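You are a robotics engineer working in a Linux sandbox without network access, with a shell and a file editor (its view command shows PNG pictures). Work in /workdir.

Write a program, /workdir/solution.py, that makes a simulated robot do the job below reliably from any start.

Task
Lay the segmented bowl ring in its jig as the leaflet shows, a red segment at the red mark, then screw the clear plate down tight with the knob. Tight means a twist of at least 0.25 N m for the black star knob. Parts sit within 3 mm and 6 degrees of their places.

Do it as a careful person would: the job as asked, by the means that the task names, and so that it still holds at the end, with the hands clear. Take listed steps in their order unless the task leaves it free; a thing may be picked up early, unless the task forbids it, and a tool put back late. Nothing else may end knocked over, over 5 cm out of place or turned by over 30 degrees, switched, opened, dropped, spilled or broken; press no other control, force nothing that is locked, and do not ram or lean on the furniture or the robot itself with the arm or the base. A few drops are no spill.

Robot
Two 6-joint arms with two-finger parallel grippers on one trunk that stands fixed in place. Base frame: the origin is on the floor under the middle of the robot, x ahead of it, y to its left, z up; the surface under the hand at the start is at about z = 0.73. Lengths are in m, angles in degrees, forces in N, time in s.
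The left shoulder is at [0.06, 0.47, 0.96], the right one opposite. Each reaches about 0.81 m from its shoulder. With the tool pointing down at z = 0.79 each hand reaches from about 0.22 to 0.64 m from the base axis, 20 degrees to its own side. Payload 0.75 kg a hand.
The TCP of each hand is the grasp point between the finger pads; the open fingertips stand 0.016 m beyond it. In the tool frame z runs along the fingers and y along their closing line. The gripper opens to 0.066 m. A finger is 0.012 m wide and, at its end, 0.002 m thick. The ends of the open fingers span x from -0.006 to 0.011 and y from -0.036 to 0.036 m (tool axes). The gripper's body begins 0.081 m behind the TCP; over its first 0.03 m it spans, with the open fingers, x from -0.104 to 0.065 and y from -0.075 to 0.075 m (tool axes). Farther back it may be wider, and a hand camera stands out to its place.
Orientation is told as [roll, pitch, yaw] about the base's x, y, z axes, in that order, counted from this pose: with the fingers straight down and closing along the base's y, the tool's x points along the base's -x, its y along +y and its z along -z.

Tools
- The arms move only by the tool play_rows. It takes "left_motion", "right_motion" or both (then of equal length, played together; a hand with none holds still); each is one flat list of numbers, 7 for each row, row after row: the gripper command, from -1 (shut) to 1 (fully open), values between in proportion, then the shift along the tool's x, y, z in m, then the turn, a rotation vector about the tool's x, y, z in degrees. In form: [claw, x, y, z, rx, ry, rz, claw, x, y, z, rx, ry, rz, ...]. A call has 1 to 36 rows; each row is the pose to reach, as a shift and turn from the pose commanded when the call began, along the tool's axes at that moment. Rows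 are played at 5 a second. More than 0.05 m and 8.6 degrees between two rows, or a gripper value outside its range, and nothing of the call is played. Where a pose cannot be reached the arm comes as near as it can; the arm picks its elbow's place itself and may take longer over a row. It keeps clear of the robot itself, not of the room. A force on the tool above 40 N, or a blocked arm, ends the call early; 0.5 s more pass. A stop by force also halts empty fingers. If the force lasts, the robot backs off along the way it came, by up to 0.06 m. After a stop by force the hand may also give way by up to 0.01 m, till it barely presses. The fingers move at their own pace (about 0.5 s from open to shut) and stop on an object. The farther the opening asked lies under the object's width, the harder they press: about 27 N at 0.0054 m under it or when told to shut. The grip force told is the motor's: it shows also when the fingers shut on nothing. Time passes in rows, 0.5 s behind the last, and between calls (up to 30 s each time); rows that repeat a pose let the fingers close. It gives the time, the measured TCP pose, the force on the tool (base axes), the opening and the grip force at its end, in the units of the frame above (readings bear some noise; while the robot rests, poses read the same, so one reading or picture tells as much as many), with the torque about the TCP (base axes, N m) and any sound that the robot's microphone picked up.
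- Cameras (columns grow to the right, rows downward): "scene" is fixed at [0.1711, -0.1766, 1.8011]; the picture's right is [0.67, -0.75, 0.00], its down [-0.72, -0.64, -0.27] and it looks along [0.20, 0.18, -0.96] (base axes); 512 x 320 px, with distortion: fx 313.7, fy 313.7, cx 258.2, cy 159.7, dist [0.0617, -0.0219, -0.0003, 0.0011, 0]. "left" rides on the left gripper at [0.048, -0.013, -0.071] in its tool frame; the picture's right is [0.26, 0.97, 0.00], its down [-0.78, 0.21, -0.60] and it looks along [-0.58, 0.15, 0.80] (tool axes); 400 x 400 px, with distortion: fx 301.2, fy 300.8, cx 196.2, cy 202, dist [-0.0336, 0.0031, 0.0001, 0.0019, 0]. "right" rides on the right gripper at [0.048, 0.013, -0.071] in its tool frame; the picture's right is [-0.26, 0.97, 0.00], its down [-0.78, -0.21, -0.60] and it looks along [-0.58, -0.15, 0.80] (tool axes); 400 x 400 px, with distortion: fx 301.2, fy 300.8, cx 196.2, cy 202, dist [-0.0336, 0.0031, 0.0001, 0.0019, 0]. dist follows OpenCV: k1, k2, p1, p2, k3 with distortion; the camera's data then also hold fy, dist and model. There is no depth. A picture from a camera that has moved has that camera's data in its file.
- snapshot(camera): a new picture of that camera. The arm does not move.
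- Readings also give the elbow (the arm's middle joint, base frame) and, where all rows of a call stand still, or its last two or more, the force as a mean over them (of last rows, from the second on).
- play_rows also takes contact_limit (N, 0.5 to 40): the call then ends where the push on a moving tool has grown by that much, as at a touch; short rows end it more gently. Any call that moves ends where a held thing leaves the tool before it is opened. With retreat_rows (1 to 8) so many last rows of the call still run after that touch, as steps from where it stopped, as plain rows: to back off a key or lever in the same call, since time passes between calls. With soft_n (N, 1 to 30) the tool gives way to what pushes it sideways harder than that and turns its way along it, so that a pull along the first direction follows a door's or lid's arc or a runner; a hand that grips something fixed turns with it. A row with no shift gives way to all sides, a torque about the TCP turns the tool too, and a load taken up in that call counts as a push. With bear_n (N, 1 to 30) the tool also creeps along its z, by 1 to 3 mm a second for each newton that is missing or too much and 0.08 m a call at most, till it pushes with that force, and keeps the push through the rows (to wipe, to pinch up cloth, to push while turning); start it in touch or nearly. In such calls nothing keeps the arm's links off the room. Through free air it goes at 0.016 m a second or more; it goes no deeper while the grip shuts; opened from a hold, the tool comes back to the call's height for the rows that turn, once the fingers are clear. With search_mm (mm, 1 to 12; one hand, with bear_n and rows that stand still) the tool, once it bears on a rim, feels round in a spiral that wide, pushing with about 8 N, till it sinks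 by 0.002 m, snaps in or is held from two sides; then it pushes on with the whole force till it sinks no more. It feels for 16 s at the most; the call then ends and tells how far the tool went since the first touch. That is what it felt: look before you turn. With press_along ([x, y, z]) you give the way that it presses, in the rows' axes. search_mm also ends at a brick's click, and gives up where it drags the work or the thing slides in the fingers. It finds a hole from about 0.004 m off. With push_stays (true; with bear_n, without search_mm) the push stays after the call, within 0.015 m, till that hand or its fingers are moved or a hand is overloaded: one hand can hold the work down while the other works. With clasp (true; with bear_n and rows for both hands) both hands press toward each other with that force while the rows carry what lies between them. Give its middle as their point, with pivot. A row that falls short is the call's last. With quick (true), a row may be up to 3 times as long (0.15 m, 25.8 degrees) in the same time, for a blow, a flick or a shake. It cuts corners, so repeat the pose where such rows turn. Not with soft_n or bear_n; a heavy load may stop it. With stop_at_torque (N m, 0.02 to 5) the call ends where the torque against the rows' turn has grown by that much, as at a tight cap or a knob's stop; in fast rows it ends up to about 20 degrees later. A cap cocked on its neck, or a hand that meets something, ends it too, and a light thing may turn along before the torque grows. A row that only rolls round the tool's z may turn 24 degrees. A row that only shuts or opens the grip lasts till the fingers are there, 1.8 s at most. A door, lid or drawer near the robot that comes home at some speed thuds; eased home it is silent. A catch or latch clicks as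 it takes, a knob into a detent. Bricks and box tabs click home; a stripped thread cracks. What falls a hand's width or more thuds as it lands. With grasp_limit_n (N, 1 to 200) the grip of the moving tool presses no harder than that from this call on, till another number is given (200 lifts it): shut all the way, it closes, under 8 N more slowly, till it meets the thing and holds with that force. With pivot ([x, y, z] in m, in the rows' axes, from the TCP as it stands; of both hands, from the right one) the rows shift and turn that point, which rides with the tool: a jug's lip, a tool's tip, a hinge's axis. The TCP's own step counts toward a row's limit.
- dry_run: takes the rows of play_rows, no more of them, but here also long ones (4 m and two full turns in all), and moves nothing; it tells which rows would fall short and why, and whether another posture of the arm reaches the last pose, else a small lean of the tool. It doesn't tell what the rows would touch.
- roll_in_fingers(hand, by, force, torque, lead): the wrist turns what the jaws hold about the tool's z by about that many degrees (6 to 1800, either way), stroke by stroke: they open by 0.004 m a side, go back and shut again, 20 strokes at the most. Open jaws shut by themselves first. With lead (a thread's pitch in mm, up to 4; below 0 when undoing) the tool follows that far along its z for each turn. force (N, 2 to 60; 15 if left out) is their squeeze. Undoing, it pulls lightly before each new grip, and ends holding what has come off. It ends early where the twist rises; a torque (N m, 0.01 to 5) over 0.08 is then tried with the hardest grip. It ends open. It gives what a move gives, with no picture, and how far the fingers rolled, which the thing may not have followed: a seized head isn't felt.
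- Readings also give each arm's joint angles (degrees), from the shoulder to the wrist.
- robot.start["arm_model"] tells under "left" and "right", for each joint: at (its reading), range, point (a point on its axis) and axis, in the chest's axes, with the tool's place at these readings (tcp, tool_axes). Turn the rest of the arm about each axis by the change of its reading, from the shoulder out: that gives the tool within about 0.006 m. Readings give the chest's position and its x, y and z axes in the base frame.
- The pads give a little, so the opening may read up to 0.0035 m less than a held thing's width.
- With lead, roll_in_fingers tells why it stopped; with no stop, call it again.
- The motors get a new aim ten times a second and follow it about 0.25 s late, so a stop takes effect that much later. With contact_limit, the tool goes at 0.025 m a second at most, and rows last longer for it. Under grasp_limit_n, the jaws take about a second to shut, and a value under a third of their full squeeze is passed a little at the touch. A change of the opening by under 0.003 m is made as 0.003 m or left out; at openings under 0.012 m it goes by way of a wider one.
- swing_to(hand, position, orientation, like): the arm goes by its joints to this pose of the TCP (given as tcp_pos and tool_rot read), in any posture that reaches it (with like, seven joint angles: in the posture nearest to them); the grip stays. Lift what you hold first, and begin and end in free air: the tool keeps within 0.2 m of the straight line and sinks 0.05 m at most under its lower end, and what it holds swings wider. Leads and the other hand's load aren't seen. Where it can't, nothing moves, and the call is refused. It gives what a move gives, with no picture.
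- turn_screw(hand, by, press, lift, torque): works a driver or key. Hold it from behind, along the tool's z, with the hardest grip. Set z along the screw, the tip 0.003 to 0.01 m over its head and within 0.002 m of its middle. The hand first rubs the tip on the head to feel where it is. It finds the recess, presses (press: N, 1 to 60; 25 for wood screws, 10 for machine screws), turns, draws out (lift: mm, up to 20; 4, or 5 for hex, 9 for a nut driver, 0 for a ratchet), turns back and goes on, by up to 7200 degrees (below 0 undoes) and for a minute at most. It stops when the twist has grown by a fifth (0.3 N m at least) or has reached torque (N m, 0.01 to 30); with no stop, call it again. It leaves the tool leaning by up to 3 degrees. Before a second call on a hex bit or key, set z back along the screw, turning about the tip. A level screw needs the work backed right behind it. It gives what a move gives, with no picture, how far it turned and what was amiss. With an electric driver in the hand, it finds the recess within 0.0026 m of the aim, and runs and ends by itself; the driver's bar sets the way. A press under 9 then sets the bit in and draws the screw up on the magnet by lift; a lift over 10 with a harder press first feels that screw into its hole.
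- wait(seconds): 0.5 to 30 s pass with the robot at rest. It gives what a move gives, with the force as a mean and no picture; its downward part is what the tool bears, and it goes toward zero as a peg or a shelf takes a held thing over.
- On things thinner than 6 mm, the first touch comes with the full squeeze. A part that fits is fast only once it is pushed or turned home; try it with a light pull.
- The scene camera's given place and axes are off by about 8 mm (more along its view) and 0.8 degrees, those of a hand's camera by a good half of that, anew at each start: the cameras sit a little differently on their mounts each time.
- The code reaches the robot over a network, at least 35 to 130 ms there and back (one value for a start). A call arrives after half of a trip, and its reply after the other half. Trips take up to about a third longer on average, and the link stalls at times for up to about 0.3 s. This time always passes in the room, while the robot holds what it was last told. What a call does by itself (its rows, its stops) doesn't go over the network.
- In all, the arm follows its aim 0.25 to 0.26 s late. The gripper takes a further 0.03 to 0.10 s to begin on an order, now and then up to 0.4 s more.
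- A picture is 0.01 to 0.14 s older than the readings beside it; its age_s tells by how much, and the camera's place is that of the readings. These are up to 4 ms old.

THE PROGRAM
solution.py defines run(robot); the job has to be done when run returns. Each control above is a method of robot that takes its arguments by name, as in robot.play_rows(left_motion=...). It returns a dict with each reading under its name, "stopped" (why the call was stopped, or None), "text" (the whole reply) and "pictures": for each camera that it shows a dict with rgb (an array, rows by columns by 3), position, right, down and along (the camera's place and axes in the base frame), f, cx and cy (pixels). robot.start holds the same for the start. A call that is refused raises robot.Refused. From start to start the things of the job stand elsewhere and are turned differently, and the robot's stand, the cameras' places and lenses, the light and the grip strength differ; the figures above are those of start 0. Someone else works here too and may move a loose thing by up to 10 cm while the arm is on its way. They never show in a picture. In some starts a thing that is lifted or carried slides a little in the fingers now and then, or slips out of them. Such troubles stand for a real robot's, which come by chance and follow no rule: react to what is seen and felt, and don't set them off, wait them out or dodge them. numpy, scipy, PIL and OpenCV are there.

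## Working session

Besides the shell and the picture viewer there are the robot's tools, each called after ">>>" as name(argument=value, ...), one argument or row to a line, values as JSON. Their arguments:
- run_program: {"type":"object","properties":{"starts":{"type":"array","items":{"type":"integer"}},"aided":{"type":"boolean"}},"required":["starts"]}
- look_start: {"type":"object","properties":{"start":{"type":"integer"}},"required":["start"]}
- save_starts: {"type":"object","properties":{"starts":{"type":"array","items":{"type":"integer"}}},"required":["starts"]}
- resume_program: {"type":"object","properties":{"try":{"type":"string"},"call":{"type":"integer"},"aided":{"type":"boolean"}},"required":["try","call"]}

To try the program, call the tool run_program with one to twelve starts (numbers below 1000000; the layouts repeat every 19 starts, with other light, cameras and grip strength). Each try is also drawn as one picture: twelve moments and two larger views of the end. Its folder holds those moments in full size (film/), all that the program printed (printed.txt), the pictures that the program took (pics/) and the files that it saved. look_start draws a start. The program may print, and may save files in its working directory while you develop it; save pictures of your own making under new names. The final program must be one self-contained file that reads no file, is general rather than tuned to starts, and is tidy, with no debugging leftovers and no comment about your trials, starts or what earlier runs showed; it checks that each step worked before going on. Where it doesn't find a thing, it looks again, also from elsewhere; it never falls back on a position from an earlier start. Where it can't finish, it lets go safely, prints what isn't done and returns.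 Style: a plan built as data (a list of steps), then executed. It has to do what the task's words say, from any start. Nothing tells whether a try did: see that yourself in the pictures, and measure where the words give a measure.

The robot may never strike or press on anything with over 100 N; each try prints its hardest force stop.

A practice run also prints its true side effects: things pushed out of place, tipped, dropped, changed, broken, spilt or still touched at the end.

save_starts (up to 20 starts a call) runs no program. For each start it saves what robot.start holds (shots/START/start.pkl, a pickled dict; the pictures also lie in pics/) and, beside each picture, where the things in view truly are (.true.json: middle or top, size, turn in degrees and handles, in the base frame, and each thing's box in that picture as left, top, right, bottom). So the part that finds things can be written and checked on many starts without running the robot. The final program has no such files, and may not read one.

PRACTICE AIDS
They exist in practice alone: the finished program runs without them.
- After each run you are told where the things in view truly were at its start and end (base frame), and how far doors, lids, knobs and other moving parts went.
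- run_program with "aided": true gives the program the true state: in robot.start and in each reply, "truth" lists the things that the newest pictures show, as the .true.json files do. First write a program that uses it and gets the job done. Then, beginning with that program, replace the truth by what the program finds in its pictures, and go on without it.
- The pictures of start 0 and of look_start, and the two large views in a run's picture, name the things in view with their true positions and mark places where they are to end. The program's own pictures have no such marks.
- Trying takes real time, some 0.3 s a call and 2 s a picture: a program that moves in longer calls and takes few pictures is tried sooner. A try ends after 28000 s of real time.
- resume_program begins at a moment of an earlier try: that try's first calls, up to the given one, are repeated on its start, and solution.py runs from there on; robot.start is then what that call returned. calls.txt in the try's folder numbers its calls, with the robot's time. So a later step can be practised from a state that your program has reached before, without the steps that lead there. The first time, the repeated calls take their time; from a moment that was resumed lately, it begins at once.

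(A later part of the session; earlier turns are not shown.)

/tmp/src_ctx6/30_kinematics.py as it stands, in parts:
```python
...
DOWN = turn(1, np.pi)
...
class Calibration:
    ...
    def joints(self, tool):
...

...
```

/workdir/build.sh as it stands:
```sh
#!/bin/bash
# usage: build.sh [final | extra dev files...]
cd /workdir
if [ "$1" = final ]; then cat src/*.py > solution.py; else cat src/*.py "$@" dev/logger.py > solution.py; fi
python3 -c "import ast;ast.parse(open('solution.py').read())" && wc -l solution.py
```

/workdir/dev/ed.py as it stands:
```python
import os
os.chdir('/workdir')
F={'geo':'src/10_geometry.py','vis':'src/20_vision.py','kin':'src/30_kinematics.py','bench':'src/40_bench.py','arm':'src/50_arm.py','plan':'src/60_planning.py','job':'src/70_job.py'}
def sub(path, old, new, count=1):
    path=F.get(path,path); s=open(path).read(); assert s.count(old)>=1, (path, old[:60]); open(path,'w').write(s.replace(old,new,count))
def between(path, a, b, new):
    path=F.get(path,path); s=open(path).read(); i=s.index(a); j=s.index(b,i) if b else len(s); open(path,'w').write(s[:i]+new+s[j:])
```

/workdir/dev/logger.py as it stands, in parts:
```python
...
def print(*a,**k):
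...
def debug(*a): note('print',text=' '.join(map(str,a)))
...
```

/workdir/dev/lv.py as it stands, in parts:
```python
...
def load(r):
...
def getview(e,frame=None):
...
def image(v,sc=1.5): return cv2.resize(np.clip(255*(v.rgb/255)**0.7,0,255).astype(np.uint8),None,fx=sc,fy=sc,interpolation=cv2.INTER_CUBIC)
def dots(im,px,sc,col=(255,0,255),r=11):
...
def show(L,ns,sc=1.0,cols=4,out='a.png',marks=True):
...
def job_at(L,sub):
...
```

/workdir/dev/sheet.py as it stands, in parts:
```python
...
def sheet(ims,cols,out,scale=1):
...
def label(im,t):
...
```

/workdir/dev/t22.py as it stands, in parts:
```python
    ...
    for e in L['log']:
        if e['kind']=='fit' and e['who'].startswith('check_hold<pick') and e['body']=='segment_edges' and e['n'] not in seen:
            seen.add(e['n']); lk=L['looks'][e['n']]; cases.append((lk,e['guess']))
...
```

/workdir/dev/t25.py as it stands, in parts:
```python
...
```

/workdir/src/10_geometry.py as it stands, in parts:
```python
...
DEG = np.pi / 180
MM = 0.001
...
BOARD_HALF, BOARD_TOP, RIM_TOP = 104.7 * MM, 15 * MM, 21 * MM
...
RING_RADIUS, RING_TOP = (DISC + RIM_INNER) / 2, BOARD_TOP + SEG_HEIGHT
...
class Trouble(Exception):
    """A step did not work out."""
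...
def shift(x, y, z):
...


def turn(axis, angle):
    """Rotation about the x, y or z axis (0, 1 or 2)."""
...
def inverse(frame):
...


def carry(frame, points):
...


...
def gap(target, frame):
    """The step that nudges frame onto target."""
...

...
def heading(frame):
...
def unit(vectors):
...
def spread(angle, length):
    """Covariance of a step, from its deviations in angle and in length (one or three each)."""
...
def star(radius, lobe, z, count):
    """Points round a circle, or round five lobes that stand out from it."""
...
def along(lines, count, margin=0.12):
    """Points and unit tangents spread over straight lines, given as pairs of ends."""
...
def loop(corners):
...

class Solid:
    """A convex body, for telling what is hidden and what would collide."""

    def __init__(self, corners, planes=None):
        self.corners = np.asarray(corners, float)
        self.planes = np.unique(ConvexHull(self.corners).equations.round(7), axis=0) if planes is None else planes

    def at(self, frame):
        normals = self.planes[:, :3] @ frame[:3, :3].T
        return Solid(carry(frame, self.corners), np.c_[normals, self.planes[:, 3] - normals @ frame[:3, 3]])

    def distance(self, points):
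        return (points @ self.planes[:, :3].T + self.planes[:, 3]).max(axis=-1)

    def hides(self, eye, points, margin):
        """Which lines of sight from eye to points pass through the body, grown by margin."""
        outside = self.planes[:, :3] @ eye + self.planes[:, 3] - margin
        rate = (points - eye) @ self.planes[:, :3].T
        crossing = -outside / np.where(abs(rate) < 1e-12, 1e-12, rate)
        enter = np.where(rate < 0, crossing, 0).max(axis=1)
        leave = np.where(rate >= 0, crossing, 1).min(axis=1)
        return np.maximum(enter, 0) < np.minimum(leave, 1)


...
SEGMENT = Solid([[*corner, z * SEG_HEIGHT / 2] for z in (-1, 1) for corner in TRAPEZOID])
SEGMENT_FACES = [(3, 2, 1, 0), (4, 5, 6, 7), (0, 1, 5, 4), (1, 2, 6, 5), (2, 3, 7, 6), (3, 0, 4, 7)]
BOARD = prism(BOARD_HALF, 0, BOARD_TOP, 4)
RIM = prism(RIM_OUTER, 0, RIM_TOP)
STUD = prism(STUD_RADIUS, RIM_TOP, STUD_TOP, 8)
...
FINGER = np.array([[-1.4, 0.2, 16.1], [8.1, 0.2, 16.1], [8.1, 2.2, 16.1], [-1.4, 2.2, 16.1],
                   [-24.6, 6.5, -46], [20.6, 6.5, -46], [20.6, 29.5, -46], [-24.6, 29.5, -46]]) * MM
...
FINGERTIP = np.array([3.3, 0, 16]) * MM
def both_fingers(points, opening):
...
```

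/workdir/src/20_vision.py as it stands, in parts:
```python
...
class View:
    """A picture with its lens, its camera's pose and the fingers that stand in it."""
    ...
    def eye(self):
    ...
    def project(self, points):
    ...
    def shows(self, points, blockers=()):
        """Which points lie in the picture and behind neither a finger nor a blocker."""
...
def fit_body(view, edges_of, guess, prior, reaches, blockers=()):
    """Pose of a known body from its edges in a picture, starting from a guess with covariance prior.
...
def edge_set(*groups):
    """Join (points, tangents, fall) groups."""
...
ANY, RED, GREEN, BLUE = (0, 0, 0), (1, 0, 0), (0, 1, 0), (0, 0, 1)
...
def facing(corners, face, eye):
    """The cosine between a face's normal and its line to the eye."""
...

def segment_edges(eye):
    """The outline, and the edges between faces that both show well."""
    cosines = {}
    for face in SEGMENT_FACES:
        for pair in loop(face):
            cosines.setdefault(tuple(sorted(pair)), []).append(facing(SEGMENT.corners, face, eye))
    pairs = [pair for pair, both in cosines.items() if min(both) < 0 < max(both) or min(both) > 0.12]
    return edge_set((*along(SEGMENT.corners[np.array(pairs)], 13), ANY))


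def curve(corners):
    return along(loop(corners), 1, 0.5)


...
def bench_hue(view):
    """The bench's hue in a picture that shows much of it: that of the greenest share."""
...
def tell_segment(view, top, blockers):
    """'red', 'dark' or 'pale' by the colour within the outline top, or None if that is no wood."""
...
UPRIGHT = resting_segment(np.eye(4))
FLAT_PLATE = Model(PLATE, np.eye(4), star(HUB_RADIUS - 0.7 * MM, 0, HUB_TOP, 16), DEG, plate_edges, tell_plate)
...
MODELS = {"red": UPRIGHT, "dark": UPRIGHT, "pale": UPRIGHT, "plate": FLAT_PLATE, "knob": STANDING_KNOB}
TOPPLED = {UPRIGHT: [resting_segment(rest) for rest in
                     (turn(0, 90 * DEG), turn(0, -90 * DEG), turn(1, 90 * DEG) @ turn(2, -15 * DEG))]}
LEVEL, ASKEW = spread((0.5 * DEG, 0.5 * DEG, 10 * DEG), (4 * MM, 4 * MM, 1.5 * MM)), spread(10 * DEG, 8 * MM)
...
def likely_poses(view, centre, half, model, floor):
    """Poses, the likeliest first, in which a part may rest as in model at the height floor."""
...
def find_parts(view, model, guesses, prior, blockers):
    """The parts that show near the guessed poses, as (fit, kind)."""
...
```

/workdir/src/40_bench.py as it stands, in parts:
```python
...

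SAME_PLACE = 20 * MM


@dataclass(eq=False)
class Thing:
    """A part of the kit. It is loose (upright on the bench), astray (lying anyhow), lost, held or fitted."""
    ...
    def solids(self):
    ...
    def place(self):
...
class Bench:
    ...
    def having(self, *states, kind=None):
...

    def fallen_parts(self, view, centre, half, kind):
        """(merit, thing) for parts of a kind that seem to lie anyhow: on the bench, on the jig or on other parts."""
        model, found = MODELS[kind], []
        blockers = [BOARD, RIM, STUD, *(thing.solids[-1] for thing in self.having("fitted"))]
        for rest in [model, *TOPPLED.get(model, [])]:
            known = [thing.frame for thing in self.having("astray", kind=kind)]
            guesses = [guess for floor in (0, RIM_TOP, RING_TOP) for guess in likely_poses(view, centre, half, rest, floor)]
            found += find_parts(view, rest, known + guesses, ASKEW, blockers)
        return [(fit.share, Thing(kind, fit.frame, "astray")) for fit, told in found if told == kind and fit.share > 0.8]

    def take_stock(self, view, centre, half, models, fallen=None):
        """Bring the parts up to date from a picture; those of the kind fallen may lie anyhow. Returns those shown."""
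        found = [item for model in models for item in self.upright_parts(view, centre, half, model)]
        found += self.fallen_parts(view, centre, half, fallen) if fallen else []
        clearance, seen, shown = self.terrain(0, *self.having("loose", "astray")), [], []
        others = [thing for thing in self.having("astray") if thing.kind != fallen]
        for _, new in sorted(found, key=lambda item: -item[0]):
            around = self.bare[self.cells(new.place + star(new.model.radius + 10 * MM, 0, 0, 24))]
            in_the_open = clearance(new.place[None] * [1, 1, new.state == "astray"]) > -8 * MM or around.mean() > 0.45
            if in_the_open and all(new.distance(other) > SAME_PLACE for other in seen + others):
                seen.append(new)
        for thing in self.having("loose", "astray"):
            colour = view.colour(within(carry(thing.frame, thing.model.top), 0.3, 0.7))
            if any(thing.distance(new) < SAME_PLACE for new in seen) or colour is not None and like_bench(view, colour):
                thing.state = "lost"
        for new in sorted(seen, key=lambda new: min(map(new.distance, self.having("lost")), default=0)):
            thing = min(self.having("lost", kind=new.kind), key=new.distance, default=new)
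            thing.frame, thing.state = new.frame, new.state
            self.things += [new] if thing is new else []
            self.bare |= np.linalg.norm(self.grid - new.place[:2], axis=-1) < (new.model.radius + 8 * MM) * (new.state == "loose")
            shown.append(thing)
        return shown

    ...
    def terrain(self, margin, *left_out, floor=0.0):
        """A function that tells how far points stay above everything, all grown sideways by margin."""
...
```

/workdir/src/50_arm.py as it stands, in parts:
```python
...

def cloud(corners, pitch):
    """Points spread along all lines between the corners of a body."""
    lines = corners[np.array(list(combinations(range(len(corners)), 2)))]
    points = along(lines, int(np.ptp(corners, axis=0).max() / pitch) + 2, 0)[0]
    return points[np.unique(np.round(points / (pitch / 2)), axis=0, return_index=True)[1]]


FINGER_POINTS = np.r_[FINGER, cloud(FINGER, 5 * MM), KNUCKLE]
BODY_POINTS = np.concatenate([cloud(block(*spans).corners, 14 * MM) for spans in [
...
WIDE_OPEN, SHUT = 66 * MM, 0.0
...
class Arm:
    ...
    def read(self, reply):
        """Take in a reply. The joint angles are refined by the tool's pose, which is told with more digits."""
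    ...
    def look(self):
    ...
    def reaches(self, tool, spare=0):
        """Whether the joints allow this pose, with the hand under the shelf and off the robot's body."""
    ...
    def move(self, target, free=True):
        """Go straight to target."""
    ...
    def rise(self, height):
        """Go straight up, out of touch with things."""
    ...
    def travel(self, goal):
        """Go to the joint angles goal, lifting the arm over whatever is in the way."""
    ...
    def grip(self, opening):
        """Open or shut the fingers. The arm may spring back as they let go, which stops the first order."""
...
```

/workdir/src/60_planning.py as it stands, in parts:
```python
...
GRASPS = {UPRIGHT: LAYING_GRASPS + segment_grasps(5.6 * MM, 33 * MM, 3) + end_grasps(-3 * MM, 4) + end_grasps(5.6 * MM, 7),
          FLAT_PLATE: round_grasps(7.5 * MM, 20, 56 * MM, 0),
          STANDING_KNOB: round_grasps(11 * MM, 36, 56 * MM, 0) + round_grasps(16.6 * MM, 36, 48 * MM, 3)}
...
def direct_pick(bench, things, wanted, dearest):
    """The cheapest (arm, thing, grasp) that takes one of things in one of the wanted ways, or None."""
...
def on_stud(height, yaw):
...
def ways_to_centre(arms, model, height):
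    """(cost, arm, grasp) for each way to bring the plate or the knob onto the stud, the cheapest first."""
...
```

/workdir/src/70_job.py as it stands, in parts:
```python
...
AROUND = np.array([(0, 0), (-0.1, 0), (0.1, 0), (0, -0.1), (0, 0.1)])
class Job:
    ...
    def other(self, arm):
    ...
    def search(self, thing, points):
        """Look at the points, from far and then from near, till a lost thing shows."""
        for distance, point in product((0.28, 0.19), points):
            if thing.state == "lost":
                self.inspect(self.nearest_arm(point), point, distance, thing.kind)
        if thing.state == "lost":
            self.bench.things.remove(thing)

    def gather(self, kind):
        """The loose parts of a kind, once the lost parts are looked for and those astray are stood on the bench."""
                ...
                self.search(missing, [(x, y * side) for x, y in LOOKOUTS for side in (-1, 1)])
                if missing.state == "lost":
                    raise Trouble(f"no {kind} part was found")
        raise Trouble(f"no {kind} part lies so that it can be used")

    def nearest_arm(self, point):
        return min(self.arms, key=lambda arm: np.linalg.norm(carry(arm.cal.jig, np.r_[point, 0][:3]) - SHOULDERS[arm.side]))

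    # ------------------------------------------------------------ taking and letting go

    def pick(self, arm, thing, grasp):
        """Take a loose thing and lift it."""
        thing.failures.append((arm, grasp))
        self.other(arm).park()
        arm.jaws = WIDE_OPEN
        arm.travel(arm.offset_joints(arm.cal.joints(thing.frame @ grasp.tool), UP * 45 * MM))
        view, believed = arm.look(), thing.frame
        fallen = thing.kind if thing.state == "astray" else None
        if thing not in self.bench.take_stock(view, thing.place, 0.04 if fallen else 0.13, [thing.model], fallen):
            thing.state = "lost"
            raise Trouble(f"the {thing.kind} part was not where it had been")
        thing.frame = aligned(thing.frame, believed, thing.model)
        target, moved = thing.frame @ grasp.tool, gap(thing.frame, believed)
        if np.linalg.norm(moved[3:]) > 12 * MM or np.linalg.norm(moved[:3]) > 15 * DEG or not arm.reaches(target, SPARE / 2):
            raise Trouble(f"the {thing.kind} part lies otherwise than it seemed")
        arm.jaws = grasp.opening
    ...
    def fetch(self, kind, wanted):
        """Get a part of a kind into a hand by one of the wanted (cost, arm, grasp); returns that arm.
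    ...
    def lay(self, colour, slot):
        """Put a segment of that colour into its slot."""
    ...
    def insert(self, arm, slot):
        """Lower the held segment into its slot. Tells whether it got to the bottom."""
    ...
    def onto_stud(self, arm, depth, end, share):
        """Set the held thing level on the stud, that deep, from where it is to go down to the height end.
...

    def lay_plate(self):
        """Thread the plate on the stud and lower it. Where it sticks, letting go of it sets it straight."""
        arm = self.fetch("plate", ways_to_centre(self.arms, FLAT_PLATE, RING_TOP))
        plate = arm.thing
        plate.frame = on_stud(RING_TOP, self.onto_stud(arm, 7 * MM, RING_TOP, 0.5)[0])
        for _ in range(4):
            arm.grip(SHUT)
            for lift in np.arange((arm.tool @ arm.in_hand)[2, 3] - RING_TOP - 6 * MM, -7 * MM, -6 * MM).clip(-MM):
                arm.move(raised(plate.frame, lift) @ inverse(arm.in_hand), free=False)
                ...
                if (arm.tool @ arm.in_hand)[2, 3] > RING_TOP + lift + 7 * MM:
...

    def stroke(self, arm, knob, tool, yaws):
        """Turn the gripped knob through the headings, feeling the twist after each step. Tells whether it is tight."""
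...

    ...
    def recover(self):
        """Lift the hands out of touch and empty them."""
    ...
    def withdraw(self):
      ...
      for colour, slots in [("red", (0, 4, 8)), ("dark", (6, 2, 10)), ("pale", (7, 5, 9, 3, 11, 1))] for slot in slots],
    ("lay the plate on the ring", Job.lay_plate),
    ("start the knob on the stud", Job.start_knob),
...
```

View /workdir/dev/a.png

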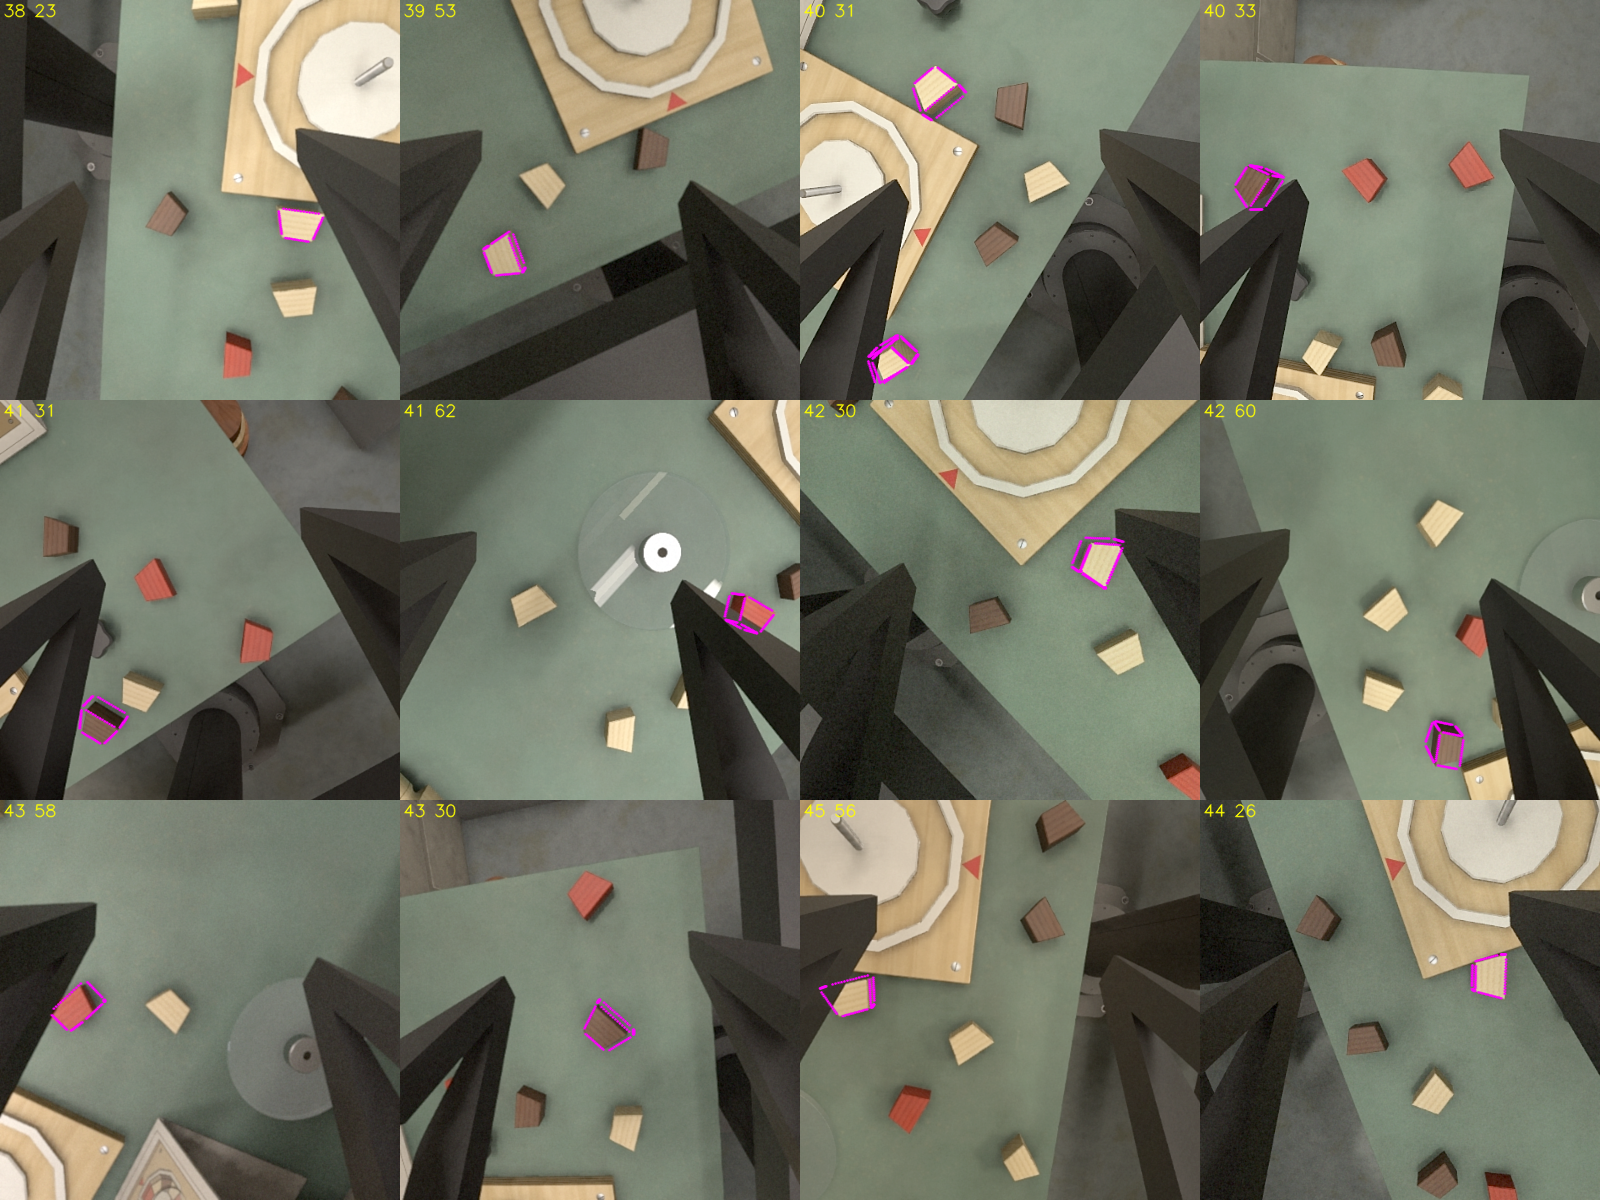

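```bash
cd /workdir && python3 - <<'EOF'
import sys; sys.path.insert(0,'dev')
from ed import *
between('bench','    def fallen_parts','    def take_stock','''    def fallen_parts(self, view, centre, half, kind):
        """(merit, thing) for parts of a kind that show in full and lie anyhow on the bench or the jig."""
        model, found = MODELS[kind], []
        blockers = [BOARD, RIM, STUD, *(thing.solids[-1] for thing in self.having("fitted"))]
        for rest in [model, *TOPPLED.get(model, [])]:
            known = [thing.frame for thing in self.having("astray", kind=kind)]
            guesses = [guess for floor in (0, RIM_TOP, RING_TOP) for guess in likely_poses(view, centre, half, rest, floor)]
            found += find_parts(view, rest, known + guesses, ASKEW, blockers)
        clearance, points = self.terrain(2 * MM, *self.having("loose", "astray")), cloud(model.shape[-1].corners, 8 * MM)
        return [(fit.share, Thing(kind, fit.frame, "astray")) for fit, told in found if told == kind and fit.share > 0.8
                and view.shows(carry(fit.frame, points)).mean() > 0.93 and clearance(carry(fit.frame, points)) < 6 * MM]

''')
sub('bench','''            if in_the_open and all(new.distance(other) > SAME_PLACE for other in seen + others):''',
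'''            beside = [np.linalg.norm(np.cross(other.place - new.place, unit(view.eye - new.place))) for other in seen + others]
            if in_the_open and min(beside, default=1) > 15 * MM:''')
sub('bench','any(thing.distance(new) < SAME_PLACE for','any(thing.distance(new) < 20 * MM for')
sub('bench','''SAME_PLACE = 20 * MM


''','')
# cloud() moves to geometry
s=open(F['arm']).read(); i=s.index('def cloud('); j=s.index('FINGER_POINTS ='); c=s[i:j]
open(F['arm'],'w').write(s[:i]+s[j:])
sub('geo','class Solid:',c+'class Solid:')
sub('job','product((0.28, 0.19), points)','product((0.24, 0.17), points)')
EOF
sed -i 's/for kind in (\[.pale.,.dark.,.red.\]\[c%3\],\[.plate.,.knob.\]\[c%2\]):/for kind in (["pale","dark","red"][c%3],["plate","knob"][c%2]) if n<100 else ():/' dev/t25.py
export OMP_NUM_THREADS=1 && (python3 dev/t25.py 026_start38 026_start39 026_start40 026_start41 026_start46 026_start47 > /tmp/a1.txt 2>&1 &  python3 dev/t25.py 026_start42 026_start43 026_start44 026_start45 026_start48 026_start49 > /tmp/a2.txt 2>&1; wait); cat /tmp/a1.txt /tmp/a2.txt
```

```text
026_start38 23 pale pale astray [ -30.1 -128.7   11.5] tilt 12 nearest (71, 'pale')
026_start38 7 8.9 s
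026_start39 53 pale pale astray [-166.1  206.1   10. ] tilt 6 nearest (2, 'pale')
026_start39 6 11.0 s
026_start40 60 pale pale astray [-131.3  144.     7.9] tilt 10 nearest (4, 'pale')
026_start40 6 10.4 s
026_start41 58 pale pale astray [-175.9   52.5    2.5] tilt 12 nearest (10, 'pale')
026_start41 6 11.0 s
026_start46 26 pale pale astray [-143.9 -221.4    7.7] tilt 1 nearest (4, 'pale')
026_start46 53 pale pale astray [-72.9 128.9  10.5] tilt 2 nearest (3, 'pale')
026_start46 7 11.7 s
026_start47 7 7.9 s
026_start42 6 11.3 s
026_start43 28 pale pale astray [-123.6 -171.2    9.7] tilt 7 nearest (3, 'pale')
026_start43 28 pale pale astray [-170.6  -27.8    8.6] tilt 15 nearest (4, 'pale')
026_start43 54 pale pale astray [-121.5   50.1    7.1] tilt 7 nearest (4, 'pale')
026_start43 6 10.0 s
026_start44 26 pale pale astray [ -47.5 -121.6   10.9] tilt 1 nearest (1, 'pale')
026_start44 55 pale pale astray [-108.2  160.7   10.3] tilt 1 nearest (1, 'pale')
026_start44 7 9.7 s
026_start45 7 9.1 s
026_start48 50 pale pale astray [-134.5  119.3    9.7] tilt 5 nearest (2, 'pale')
026_start48 10 6.4 s
026_start49 7 8.3 s
```

```bash
cd /workdir && python3 - <<'EOF'
import sys; sys.path.insert(0,'dev')
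from ed import *
sub('bench','''        return [(fit.share, Thing(kind, fit.frame, "astray")) for fit, told in found if told == kind and fit.share > 0.8
                and view.shows(carry(fit.frame, points)).mean() > 0.93 and clearance(carry(fit.frame, points)) < 6 * MM]
''','''        return [(fit.share - 0.2 * (abs(fit.frame[2, 2]) > 0.94), Thing(kind, fit.frame, "astray")) for fit, told in found
                if told == kind and fit.share > 0.8 and view.shows(carry(fit.frame, points)).mean() > 0.93
                and clearance(carry(fit.frame, points)) < 6 * MM]
''')
between('job','        fallen = thing.kind if','            thing.state = "lost"','''        upright = thing.state == "loose" and thing in self.bench.take_stock(view, thing.place, 0.13, [thing.model])
        if not upright and thing not in self.bench.take_stock(view, thing.place, 0.04, [thing.model], thing.kind):
''')
EOF
cat > dev/t27.py <<'EOF'
# level finder on survey pictures: what's missed (vs. final knowledge)
from lv import *
for run in sys.argv[1:]:
    L=load(run); b=job_at(L,"lay('red', 0)").bench; old=len(b.things); b.things=[]; per=[]
    for n,e in L['looks'].items():
        if 'inspect' not in e['who'] or n>100: continue
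        v=getview(e)
        if v.bench_hue is None: v.bench_hue=bench_hue(v)
        s=v.eye+v.frame[:3,2]*(-v.eye[2]/v.frame[2,2])
        per.append(len(b.take_stock(v,s[:2],0.225,dict.fromkeys(MODELS.values()))))
    print(run,old,len(b.things),per,''.join(sorted(t.kind[0].upper() if t.kind in('plate','knob') else t.kind[0] for t in b.things)),[t.state for t in b.things if t.state!='loose'])
EOF
export OMP_NUM_THREADS=1 && (python3 dev/t27.py 026_start38 026_start39 026_start40 026_start41 026_start46 026_start47 > /tmp/a1.txt 2>&1 &  python3 dev/t27.py 026_start42 026_start43 026_start44 026_start45 026_start48 026_start49 > /tmp/a2.txt 2>&1; wait); cat /tmp/a1.txt /tmp/a2.txt
```

```text
026_start38 13 12 [3, 3, 4, 3, 3, 4] KPdddpppprrr []
026_start39 14 14 [3, 5, 6, 3, 4, 5] KPdddpppppprrr []
026_start40 14 14 [5, 6, 4, 5, 2, 2] KPdddpppppprrr []
026_start41 14 14 [4, 5, 3, 5, 4, 4] KPdddpppppprrr []
026_start46 14 14 [8, 4, 3, 5, 4, 4, 7] KPdddpppppprrr []
026_start47 14 14 [5, 4, 2, 4, 3, 5] KPdddpppppprrr []
026_start42 13 13 [3, 5, 5, 2, 4, 5] KPdddppppprrr []
026_start43 13 13 [1, 4, 4, 4, 3, 3] KPdddppppprrr []
026_start44 13 13 [5, 3, 4, 5, 5, 2] Pdddpppppprrr []
026_start45 13 13 [2, 4, 4, 6, 3, 3] Pdddpppppprrr []
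026_start48 13 13 [4, 5, 5, 4, 4, 3] KPddpppppprrr []
026_start49 14 14 [5, 3, 2, 2, 4, 4] KPdddpppppprrr []
```

```bash
cd /workdir && cat > dev/t28.py <<'EOF'
from lv import *
cases=[('026_start38',23,(-30.1,-128.7)),('026_start39',53,(-166,206)),('026_start40',60,(-131,144)),('026_start41',58,(-176,52)),('026_start43',28,(-123.6,-171)),('026_start43',28,(-170.6,-28)),('026_start44',26,(-47.5,-121.6)),('026_start46',26,(-144,-221))]
ims=[]
for run,n,p in cases:
    L=load(run); e=L['looks'][n]; v=getview(e)
    if v.bench_hue is None: v.bench_hue=bench_hue(v)
    p=np.array(p)*MM; best=None
    for g in likely_poses(v,p,0.04,UPRIGHT,0)[:3]:
      for doubt in (3*MM,5*MM):
        sc=v.focal[0]/np.linalg.norm(g[:3,3]-v.eye)
        f=fit_body(v,segment_edges,g,LEVEL,np.maximum(np.array([doubt,2.4*MM,1.6*MM])*sc,(4,3,2)),[BOARD])
        if best is None or f.share>best.share: best=f
    f=best; print(run,n,f.hits,'%.2f'%f.share,f.frame[:3,3]/MM,tell_segment(v,carry(f.frame,UPRIGHT.top),[BOARD]))
    im=image(v,5); P=carry(f.frame,segment_edges(carry(inverse(f.frame),v.eye))[0]); dots(im,v.project(P),5,r=20)
    c=(v.project(f.frame[:3,3])*5).astype(int); im=cv2.copyMakeBorder(im,200,200,200,200,0)[c[1]:c[1]+400,c[0]:c[0]+400]
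    ims.append(label(np.ascontiguousarray(im),f'{run[-2:]} {n} {f.share:.2f}'))
sheet(ims,4,'a.png')
EOF
python3 dev/t28.py
```

```text
026_start38 23 37 0.59 [ -31.1 -127.5   10.9] pale
026_start39 53 73 0.80 [-165.4  205.8   10.7] pale
026_start40 60 69 0.76 [-129.5  142.6   10.3] pale
026_start41 58 65 0.71 [-171.1   54.2   11. ] pale
026_start43 28 54 0.69 [-124.7 -170.3   10.6] pale
026_start43 28 60 0.51 [-170.1  -31.    11. ] pale
026_start44 26 51 0.70 [ -47.4 -121.9   10.6] pale
026_start46 26 74 0.81 [-143.9 -220.1   10.3] pale
```

View /workdir/dev/a.png

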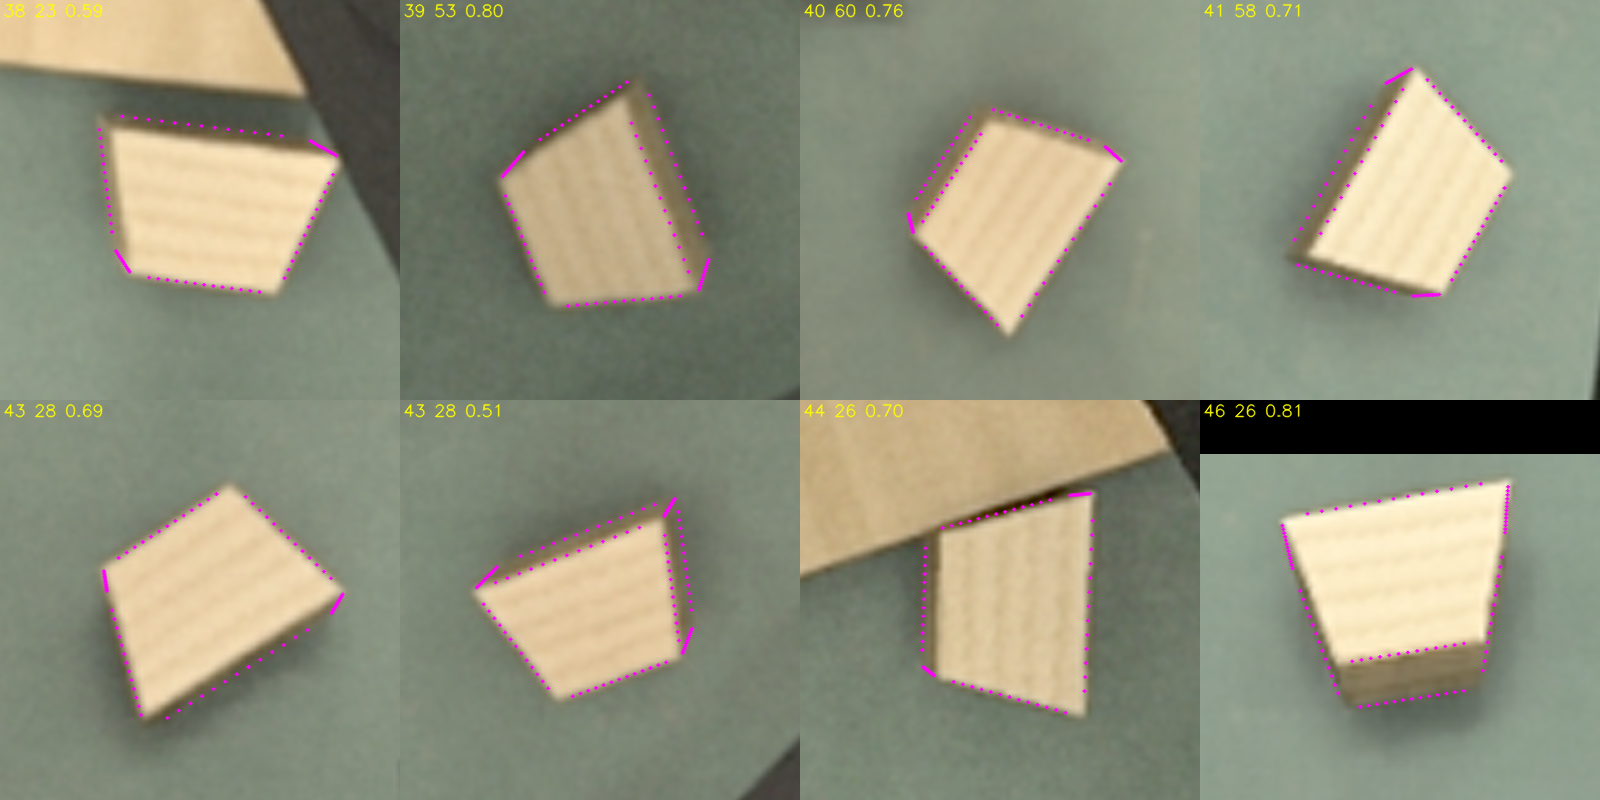

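```bash
cd /workdir && cat > dev/t29.py <<'EOF'
from lv import *
def make(k,inner,fore):
    def edges(eye):
        C=SEGMENT.corners; fac={}; t=k*np.linalg.norm(eye)
        for face in SEGMENT_FACES:
            f=facing(C,face,eye)
            for p in loop(face): fac.setdefault(tuple(sorted(p)),[]).append(f)
        pairs=[p for p,f in fac.items() if (min(f)<t<max(f) or min(f)>max(inner,t))]
        if not fore: return edge_set((*along(C[np.array(pairs)],13),ANY))
        return edge_set(*((*along(C[list(p)],max(2,round(fore*np.linalg.norm(np.cross(C[p[0]]-C[p[1]],unit(eye)))/MM))),ANY) for p in pairs))
    return edges
hand=[];near=[];far=[]
for d in sorted(glob.glob('../runs/026*')):
    L=load(os.path.basename(d)); seen=set(); T=[t for t in job_at(L,"lay('red', 0)").bench.things if t.model is UPRIGHT]
    for e in L['log']:
        if e['kind']=='fit' and e['who'].startswith('check_hold<pick') and e['body']=='segment_edges' and e['n'] not in seen:
            seen.add(e['n']); lk=L['looks'][e['n']]; hand.append((View(getview(lk).picture,lk['mount']),lk,e['guess']))
    for n,e in L['looks'].items():
        if 'inspect' in e['who'] and n<100 or e['who'].startswith('pick') and e['opening']>0.06:
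            v=getview(e)
            for k,f,s in (e['things'] if n>=100 or e['who'].startswith('pick') else [(t.kind,t.frame,'loose') for t in T]):
                if s=='loose' and MODELS[k] is UPRIGHT and v.shows(carry(f,SEGMENT.corners)).all():
                    dist=np.linalg.norm(f[:3,3]-v.eye)
                    if dist<0.17: near.append((v,f))
                    elif n<100 and 'inspect' in e['who']: far.append((v,f))
print(len(hand),len(near),len(far))
np.set_printoptions(precision=2)
for par in eval(sys.argv[1]):
    ed=make(*par); A=[]
    for v,lk,g in hand:
        fingers=[Solid(c) for c in both_fingers(FINGER,lk['opening']+MM)]
        down=np.r_[0,0,0,-lk['tool'][2,:3]]*[1,1,1,1,0,1]
        pinched=spread((.5*DEG,0,.5*DEG),(0,.3*MM,0)); sl=spread((0,1.2*DEG,0),(1.2*MM,0,MM))+np.outer(down,down)*(2*MM)**2
        f=fit_body(v,ed,g,pinched+sl,(11,8,6,6),fingers); A.append([f.share,f.hits,*(gap(f.frame,g)/U)[[1,3,4,5]]])
    A=np.array(A); o=f'{par} hand <.7:{(A[:,0]<.7).sum()} m{A[:,0].mean():.2f} sd{A[:,2:].std(0)}'
    for name,S in (('near',near),('far',far)):
        A=[]
        for v,g in S:
            sc=v.focal[0]/np.linalg.norm(g[:3,3]-v.eye)
            f=max((fit_body(v,ed,g,LEVEL,np.maximum(np.array([dd,2.4*MM,1.6*MM])*sc,(4,3,2)),[BOARD]) for dd in (3*MM,5*MM)),key=lambda f:f.share); A.append([f.share,f.hits,f.frame[2,3]/MM])
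        A=np.array(A); o+=f' | {name} <.7:{(A[:,0]<=.7).sum()} <.8:{(A[:,0]<=.8).sum()} m{A[:,0].mean():.2f} hits5% {np.percentile(A[:,1],5):.0f} z{A[:,2].mean():.1f}+-{A[:,2].std():.2f}'
    print(o,flush=True)
EOF
export OMP_NUM_THREADS=1 && (python3 dev/t29.py "[(0,.12,0),(.45,.12,0),(.45,0,0),(.3,.12,.5),(.45,.12,.5)]" > /tmp/a1.txt 2>&1 &  python3 dev/t29.py "[(0,.12,.5),(.6,.12,.5),(.45,0,.5),(.8,.12,.5),(.45,.2,.5)]" > /tmp/a2.txt 2>&1; wait); cat /tmp/a1.txt /tmp/a2.txt
```

```text
171 184 210
(0, 0.12, 0) hand <.7:3 m0.87 sd[0.2  0.51 0.09 0.42] | near <.7:5 <.8:7 m0.95 hits5% 52 z10.9+-0.71 | far <.7:7 <.8:14 m0.92 hits5% 63 z10.5+-0.71
(0.45, 0.12, 0) hand <.7:6 m0.85 sd[0.19 0.5  0.1  0.44] | near <.7:4 <.8:9 m0.94 hits5% 46 z11.1+-0.72 | far <.7:3 <.8:16 m0.93 hits5% 46 z10.7+-0.80
(0.45, 0, 0) hand <.7:7 m0.85 sd[0.19 0.49 0.1  0.43] | near <.7:4 <.8:8 m0.94 hits5% 46 z11.2+-0.70 | far <.7:3 <.8:16 m0.93 hits5% 46 z10.7+-0.80
(0.3, 0.12, 0.5) hand <.7:15 m0.83 sd[0.27 0.47 0.09 0.43] | near <.7:6 <.8:9 m0.94 hits5% 51 z11.1+-0.74 | far <.7:5 <.8:17 m0.93 hits5% 51 z10.7+-0.81
(0.45, 0.12, 0.5) hand <.7:15 m0.83 sd[0.27 0.48 0.09 0.45] | near <.7:6 <.8:11 m0.94 hits5% 49 z11.1+-0.73 | far <.7:3 <.8:15 m0.94 hits5% 56 z10.7+-0.83
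171 184 210
(0, 0.12, 0.5) hand <.7:13 m0.86 sd[0.28 0.48 0.08 0.42] | near <.7:6 <.8:8 m0.95 hits5% 54 z10.8+-0.73 | far <.7:6 <.8:19 m0.93 hits5% 52 z10.5+-0.72
(0.6, 0.12, 0.5) hand <.7:16 m0.82 sd[0.27 0.51 0.09 0.48] | near <.7:6 <.8:12 m0.94 hits5% 48 z11.2+-0.71 | far <.7:3 <.8:14 m0.95 hits5% 50 z10.7+-0.83
(0.45, 0, 0.5) hand <.7:15 m0.83 sd[0.28 0.48 0.09 0.44] | near <.7:4 <.8:8 m0.94 hits5% 55 z11.2+-0.72 | far <.7:3 <.8:15 m0.94 hits5% 56 z10.7+-0.83
(0.8, 0.12, 0.5) hand <.7:16 m0.82 sd[0.27 0.51 0.09 0.48] | near <.7:6 <.8:11 m0.94 hits5% 49 z11.2+-0.71 | far <.7:3 <.8:14 m0.95 hits5% 48 z10.8+-0.82
(0.45, 0.2, 0.5) hand <.7:15 m0.83 sd[0.24 0.48 0.09 0.44] | near <.7:4 <.8:11 m0.95 hits5% 48 z11.1+-0.74 | far <.7:4 <.8:18 m0.94 hits5% 49 z10.7+-0.83
```

```bash
cd /workdir && python3 - <<'EOF'
import sys; sys.path.insert(0,'dev')
from ed import *
between('vis','def segment_edges','def curve','''def segment_edges(eye):
    """The outline, and the edges between faces that both show well. From afar, faces seen edge-on do not show."""
    cosines, least = {}, 0.6 * max(np.linalg.norm(eye) - 0.1, 0)
    for face in SEGMENT_FACES:
        for pair in loop(face):
            cosines.setdefault(tuple(sorted(pair)), []).append(facing(SEGMENT.corners, face, eye))
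    pairs = [pair for pair, both in cosines.items() if min(both) < least < max(both) or min(both) > max(least, 0.12)]
    return edge_set((*along(SEGMENT.corners[np.array(pairs)], 13), ANY))


''')
between('job','    def lay_plate(self):','    def stroke(','''    def thread_plate(self):
        self.onto_stud(self.fetch("plate", ways_to_centre(self.arms, FLAT_PLATE, RING_TOP)), 7 * MM, RING_TOP, 0.5)

    def lower_plate(self):
        """Lower the plate along the stud. Where it sticks, letting go of it sets it straight."""
        arm, plate = self.nearest_hand(), self.bench.having("fitted", kind="plate")[0]
        tool, yaw = inverse(arm.in_hand), heading(plate.frame)
        for _ in range(4):
            heights = np.arange(plate.place[2] - 6 * MM, RING_TOP - 7 * MM, -6 * MM).clip(RING_TOP - MM)
            for height in heights if arm.jaws == SHUT else ():
                arm.move(on_stud(height, yaw) @ tool, free=False)
                plate.frame = on_stud((arm.tool @ arm.in_hand)[2, 3], yaw)
                debug("lower", round(height / MM), gap(arm.tool @ arm.in_hand, on_stud(height, yaw)) / np.r_[[DEG] * 3, [MM] * 3])
                if plate.place[2] > height + 7 * MM:
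                    break
            arm.grip(56 * MM)
            fit = fit_body(arm.look(), plate_edges, on_stud(RING_TOP, yaw), spread(0.3 * DEG, 2 * MM), (9, 6, 4))
            debug("plate", fit.share, fit.frame[:3, 3] / MM)
            if fit.share > 0.55 and abs(fit.frame[2, 3] - RING_TOP) < 3.5 * MM:
                plate.frame = on_stud(RING_TOP, yaw)
                return arm.rise(38 * MM)
            arm.move(plate.frame @ tool, free=False)
            arm.grip(SHUT)
        raise Trouble("the plate does not come down on the ring")

''')
sub('job','''    # ------------------------------------------------------------ taking''','''    def nearest_hand(self):
        """The arm whose hand is nearest to the stud."""
        return min(self.arms, key=lambda arm: np.linalg.norm(arm.tool[:2, 3]))

    # ------------------------------------------------------------ taking''')
sub('job','''    ("lay the plate on the ring", Job.lay_plate),''','''    ("thread the plate on the stud", Job.thread_plate),
    ("lower the plate onto the ring", Job.lower_plate),''')
EOF
cat > dev/e14.py <<'EOF'
# deliberate drops of segments on the bench, tilted, to test the recovery
def lay(self,colour,slot):
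    rng=np.random.default_rng(SEED)
    for k in range(NDROP):
        try:
            things=self.gather('pale'); things=[t for t in self.bench.having('loose') if t.model is UPRIGHT]; rng.shuffle(things)
            G=[g for g in GRASPS[UPRIGHT] if g.cost<6 and (g.width>0.03)==(k%3!=0)]; rng.shuffle(G)
            arm,thing,grasp=direct_pick(self.bench,things[:1]+things,[(0,a,g) for g in G for a in self.arms],1)
            self.pick(arm,thing,grasp)
            for _ in range(300):
                p=np.r_[thing.place[:2]+rng.normal(0,.01,2),.06] if not OVERJIG else np.r_[star(rng.uniform(.03,.1),0,0,50)[rng.integers(50),:2],.085]
                tool=shift(*p)@turn(2,rng.uniform(0,7))@turn(1,rng.uniform(-25,40)*DEG)@DOWN@shift(*-FINGERTIP)
                f=tool@arm.in_hand
                if arm.reaches(tool) and (OVERJIG or abs(f[2,2])<0.7) and self.bench.terrain(.005)(carry(tool,arm.points()))>0.005: break
            arm.travel(arm.cal.joints(tool)); arm.grip(WIDE_OPEN); arm.grip(SHUT)
            self.recover(); n0=_N[0]
            self.search(thing,thing.place[:2]+AROUND)
            print(k,thing.kind,'dropped tilt %.0f ->'%(np.arccos(abs(f[2,2]))/DEG),thing.state,thing.place/MM,'up',thing.frame[2,:3],'calls',_N[0]-n0)
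            for j in range(4):
                try: self.gather('pale'); break
                except Trouble as e: print('  T',str(e)[:100]); self.recover()
            print('   now',[(t.kind,t.state) for t in self.bench.things if t.state!='loose' and t.state!='fitted'],len(self.bench.things),'calls',_N[0]-n0)
        except Trouble as e:
            print(k,'TROUBLE',str(e)[:130]); self.recover()
    self.withdraw(); raise SystemError
Job.lay=lay
PLAN=[(t,lay if f.__name__=='lay' else f,*a) for t,f,*a in PLAN]
EOF
echo "SEED=0;NDROP=8;OVERJIG=False" > dev/p.py; python3 dev/resume.py 026_start39 "lay('red', 0)" - dev/p.py dev/e14.py
```

```text
1793 solution.py
026_start39 call 57
```

>>> resume_program(
  try="026_start39",
  call=57,
)

```text
start 39: the program ran to its end; ended at 768 s after 258 calls; force stops 0; side effects: none; picture: runs/034_start39/film.png
truly, at the start (base frame, m): red segment middle [0.38, 0.241, 0.741], turned -134.0 degrees; pale segment middle [0.404, -0.244, 0.741], turned 80.0 degrees; dark segment middle [0.285, -0.012, 0.741], turned 150.0 degrees; pale segment middle [0.328, -0.231, 0.741], turned 175.0 degrees; red segment middle [0.406, -0.348, 0.741], turned 41.0 degrees; pale segment middle [0.291, 0.358, 0.741], turned 16.0 degrees; dark segment middle [0.252, -0.256, 0.741], turned -157.0 degrees; pale segment middle [0.25, 0.157, 0.741], turned -5.0 degrees; red segment middle [0.256, -0.413, 0.741], turned 157.0 degrees; pale segment middle [0.313, 0.238, 0.741], turned -138.0 degrees; dark segment middle [0.303, -0.331, 0.741], turned -88.0 degrees; pale segment middle [0.297, 0.092, 0.741], turned -165.0 degrees; clear press plate middle [0.549, 0.249, 0.742], turned 108.0 degrees; black star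 knob middle [0.468, -0.263, 0.742], turned 63.0 degrees; ring leaflet middle [0.634, -0.082, 0.863], turned -90.0 degrees; dark wooden button middle [0.315, 0.53, 0.749], turned -90.0 degrees
truly, at the end (base frame, m): red segment middle [0.38, 0.241, 0.741], turned -134.0 degrees; pale segment middle [0.398, -0.278, 0.741], turned -77.0 degrees; dark segment middle [0.285, -0.012, 0.741], turned 150.0 degrees; pale segment middle [0.31, -0.21, 0.741], turned -82.0 degrees; red segment middle [0.389, -0.332, 0.741], turned 89.0 degrees; pale segment middle [0.291, 0.358, 0.741], turned 16.0 degrees; dark segment middle [0.26, -0.217, 0.741], turned 94.0 degrees; pale segment middle [0.25, 0.157, 0.741], turned -5.0 degrees; red segment middle [0.256, -0.413, 0.741], turned 157.0 degrees; pale segment middle [0.313, 0.238, 0.741], turned -138.0 degrees; dark segment middle [0.336, -0.329, 0.741], turned -79.0 degrees; pale segment middle [0.297, 0.092, 0.741], turned -165.0 degrees; clear press plate middle [0.549, 0.249, 0.742], turned 108.0 degrees; black star knob middle [0.468, -0.262, 0.742], turned 64.0 degrees; dark wooden button middle [0.315, 0.53, 0.749], turned -90.0 degrees; brass cap nut middle [0.315, 0.575, 0.758], turned -90.0 degrees
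[76] 0 dark dropped tilt 2 -> astray [ -69.09 -293.45    9.23] up [-0.01  1.   -0.02] calls 2
[92]    now [] 14 calls 18
[109] 1 pale dropped tilt 46 -> astray [ -46.   -154.64   17.1 ] up [-0.02 -1.   -0.  ] calls 2
[125]    now [] 14 calls 18
[143] 2 pale dropped tilt 17 -> loose [  54.95 -267.51   10.73] up [ 0. -0.  1.] calls 2
[158]    now [] 14 calls 17
[176] 3 pale dropped tilt 48 -> loose [-106.16 -161.08   11.52] up [ 0. -0.  1.] calls 2
[176]    now [] 14 calls 2
[194] 4 dark dropped tilt 48 -> loose [ -78.06 -278.25   10.48] up [ 0. -0.  1.] calls 2
[194]    now [] 14 calls 2
[212] 5 pale dropped tilt 18 -> astray [   7.4  -258.38   18.19] up [-0.96 -0.27 -0.02] calls 2
[244]    now [] 14 calls 34
[262] 6 dark dropped tilt 17 -> astray [-147.83 -154.18    9.31] up [0.02 1.   0.  ] calls 2
[297]    now [] 14 calls 37
[314] 7 red dropped tilt 49 -> loose [ -25.17 -282.92   12.12] up [-0. -0.  1.] calls 2
[314]    now [] 14 calls 2
Traceback (most recent call last):
  File "solution.py", line 1789, in run
    try: _run0(_Proxy(robot))
         ~~~~~^^^^^^^^^^^^^^^
  File "solution.py", line 1665, in run
    job.attempt(*step)
    ~~~~~~~~~~~^^^^^^^
  File "solution.py", line 1771, in _attempt
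    return _attempt0(s,action,*a)
  File "solution.py", line 1641, in attempt
    return action(self, *arguments)
  File "solution.py", line 1698, in lay
    self.withdraw(); raise SystemError
                     ^^^^^^^^^^^^^^^^^
SystemError

calls 315 t 768.4 cpu 86
```

```bash
cd /workdir && python3 dev/lv.py 034 140 300 -g LOOK | cut -c1-80 | awk '{printf "%s %s; ", $1,$4}' ; python3 dev/lv.py 034 -p 143,145,151,153,158,212,214,220,222,227,229,244,262,264,272,279 -s 0.9
```

```text
143 look_at<inspect<search<lay; 146 pick<gather<lay<attempt; 152 pick<gather<lay<attempt; 154 put_down<gather<lay<attempt; 161 pick<lay<attempt<run; 167 pick<lay<attempt<run; 176 look_at<inspect<search<lay; 178 pick<lay<attempt<run; 184 pick<lay<attempt<run; 194 look_at<inspect<search<lay; 197 pick<lay<attempt<run; 203 pick<lay<attempt<run; 212 look_at<inspect<search<lay; 215 pick<gather<lay<attempt; 221 pick<gather<lay<attempt; 223 put_down<gather<lay<attempt; 229 look_at<inspect<search<gather; 232 pick<gather<lay<attempt; 238 pick<gather<lay<attempt; 240 put_down<gather<lay<attempt; 246 pick<lay<attempt<run; 252 pick<lay<attempt<run; 262 look_at<inspect<search<lay; 265 pick<gather<lay<attempt; 271 pick<gather<lay<attempt; 273 put_down<gather<lay<attempt; 279 look_at<inspect<search<gather; 283 pick<gather<lay<attempt; 289 pick<gather<lay<attempt; 291 put_down<gather<lay<attempt; 297 look_at<inspect<search<gather; 299 pick<lay<attempt<run; Traceback (most recent call last):
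  File "/workdir/dev/lv.py", line 42, in <module>
    show(L,ns,float(opt.get('-s',1)),int(opt.get('-c',4)),marks='-m' not in opt); print(ns)
    ~~~~^^^^^^^^^^^^^^^^^^^^^^^^^^^^^^^^^^^^^^^^^^^^^^^^^^^^^^^^^^^^^^^^^^^^^^^^
  File "/workdir/dev/lv.py", line 24, in show
    e=L['looks'][n]; im=image(getview(e),sc)
      ~~~~~~~~~~^^^
KeyError: 145
```

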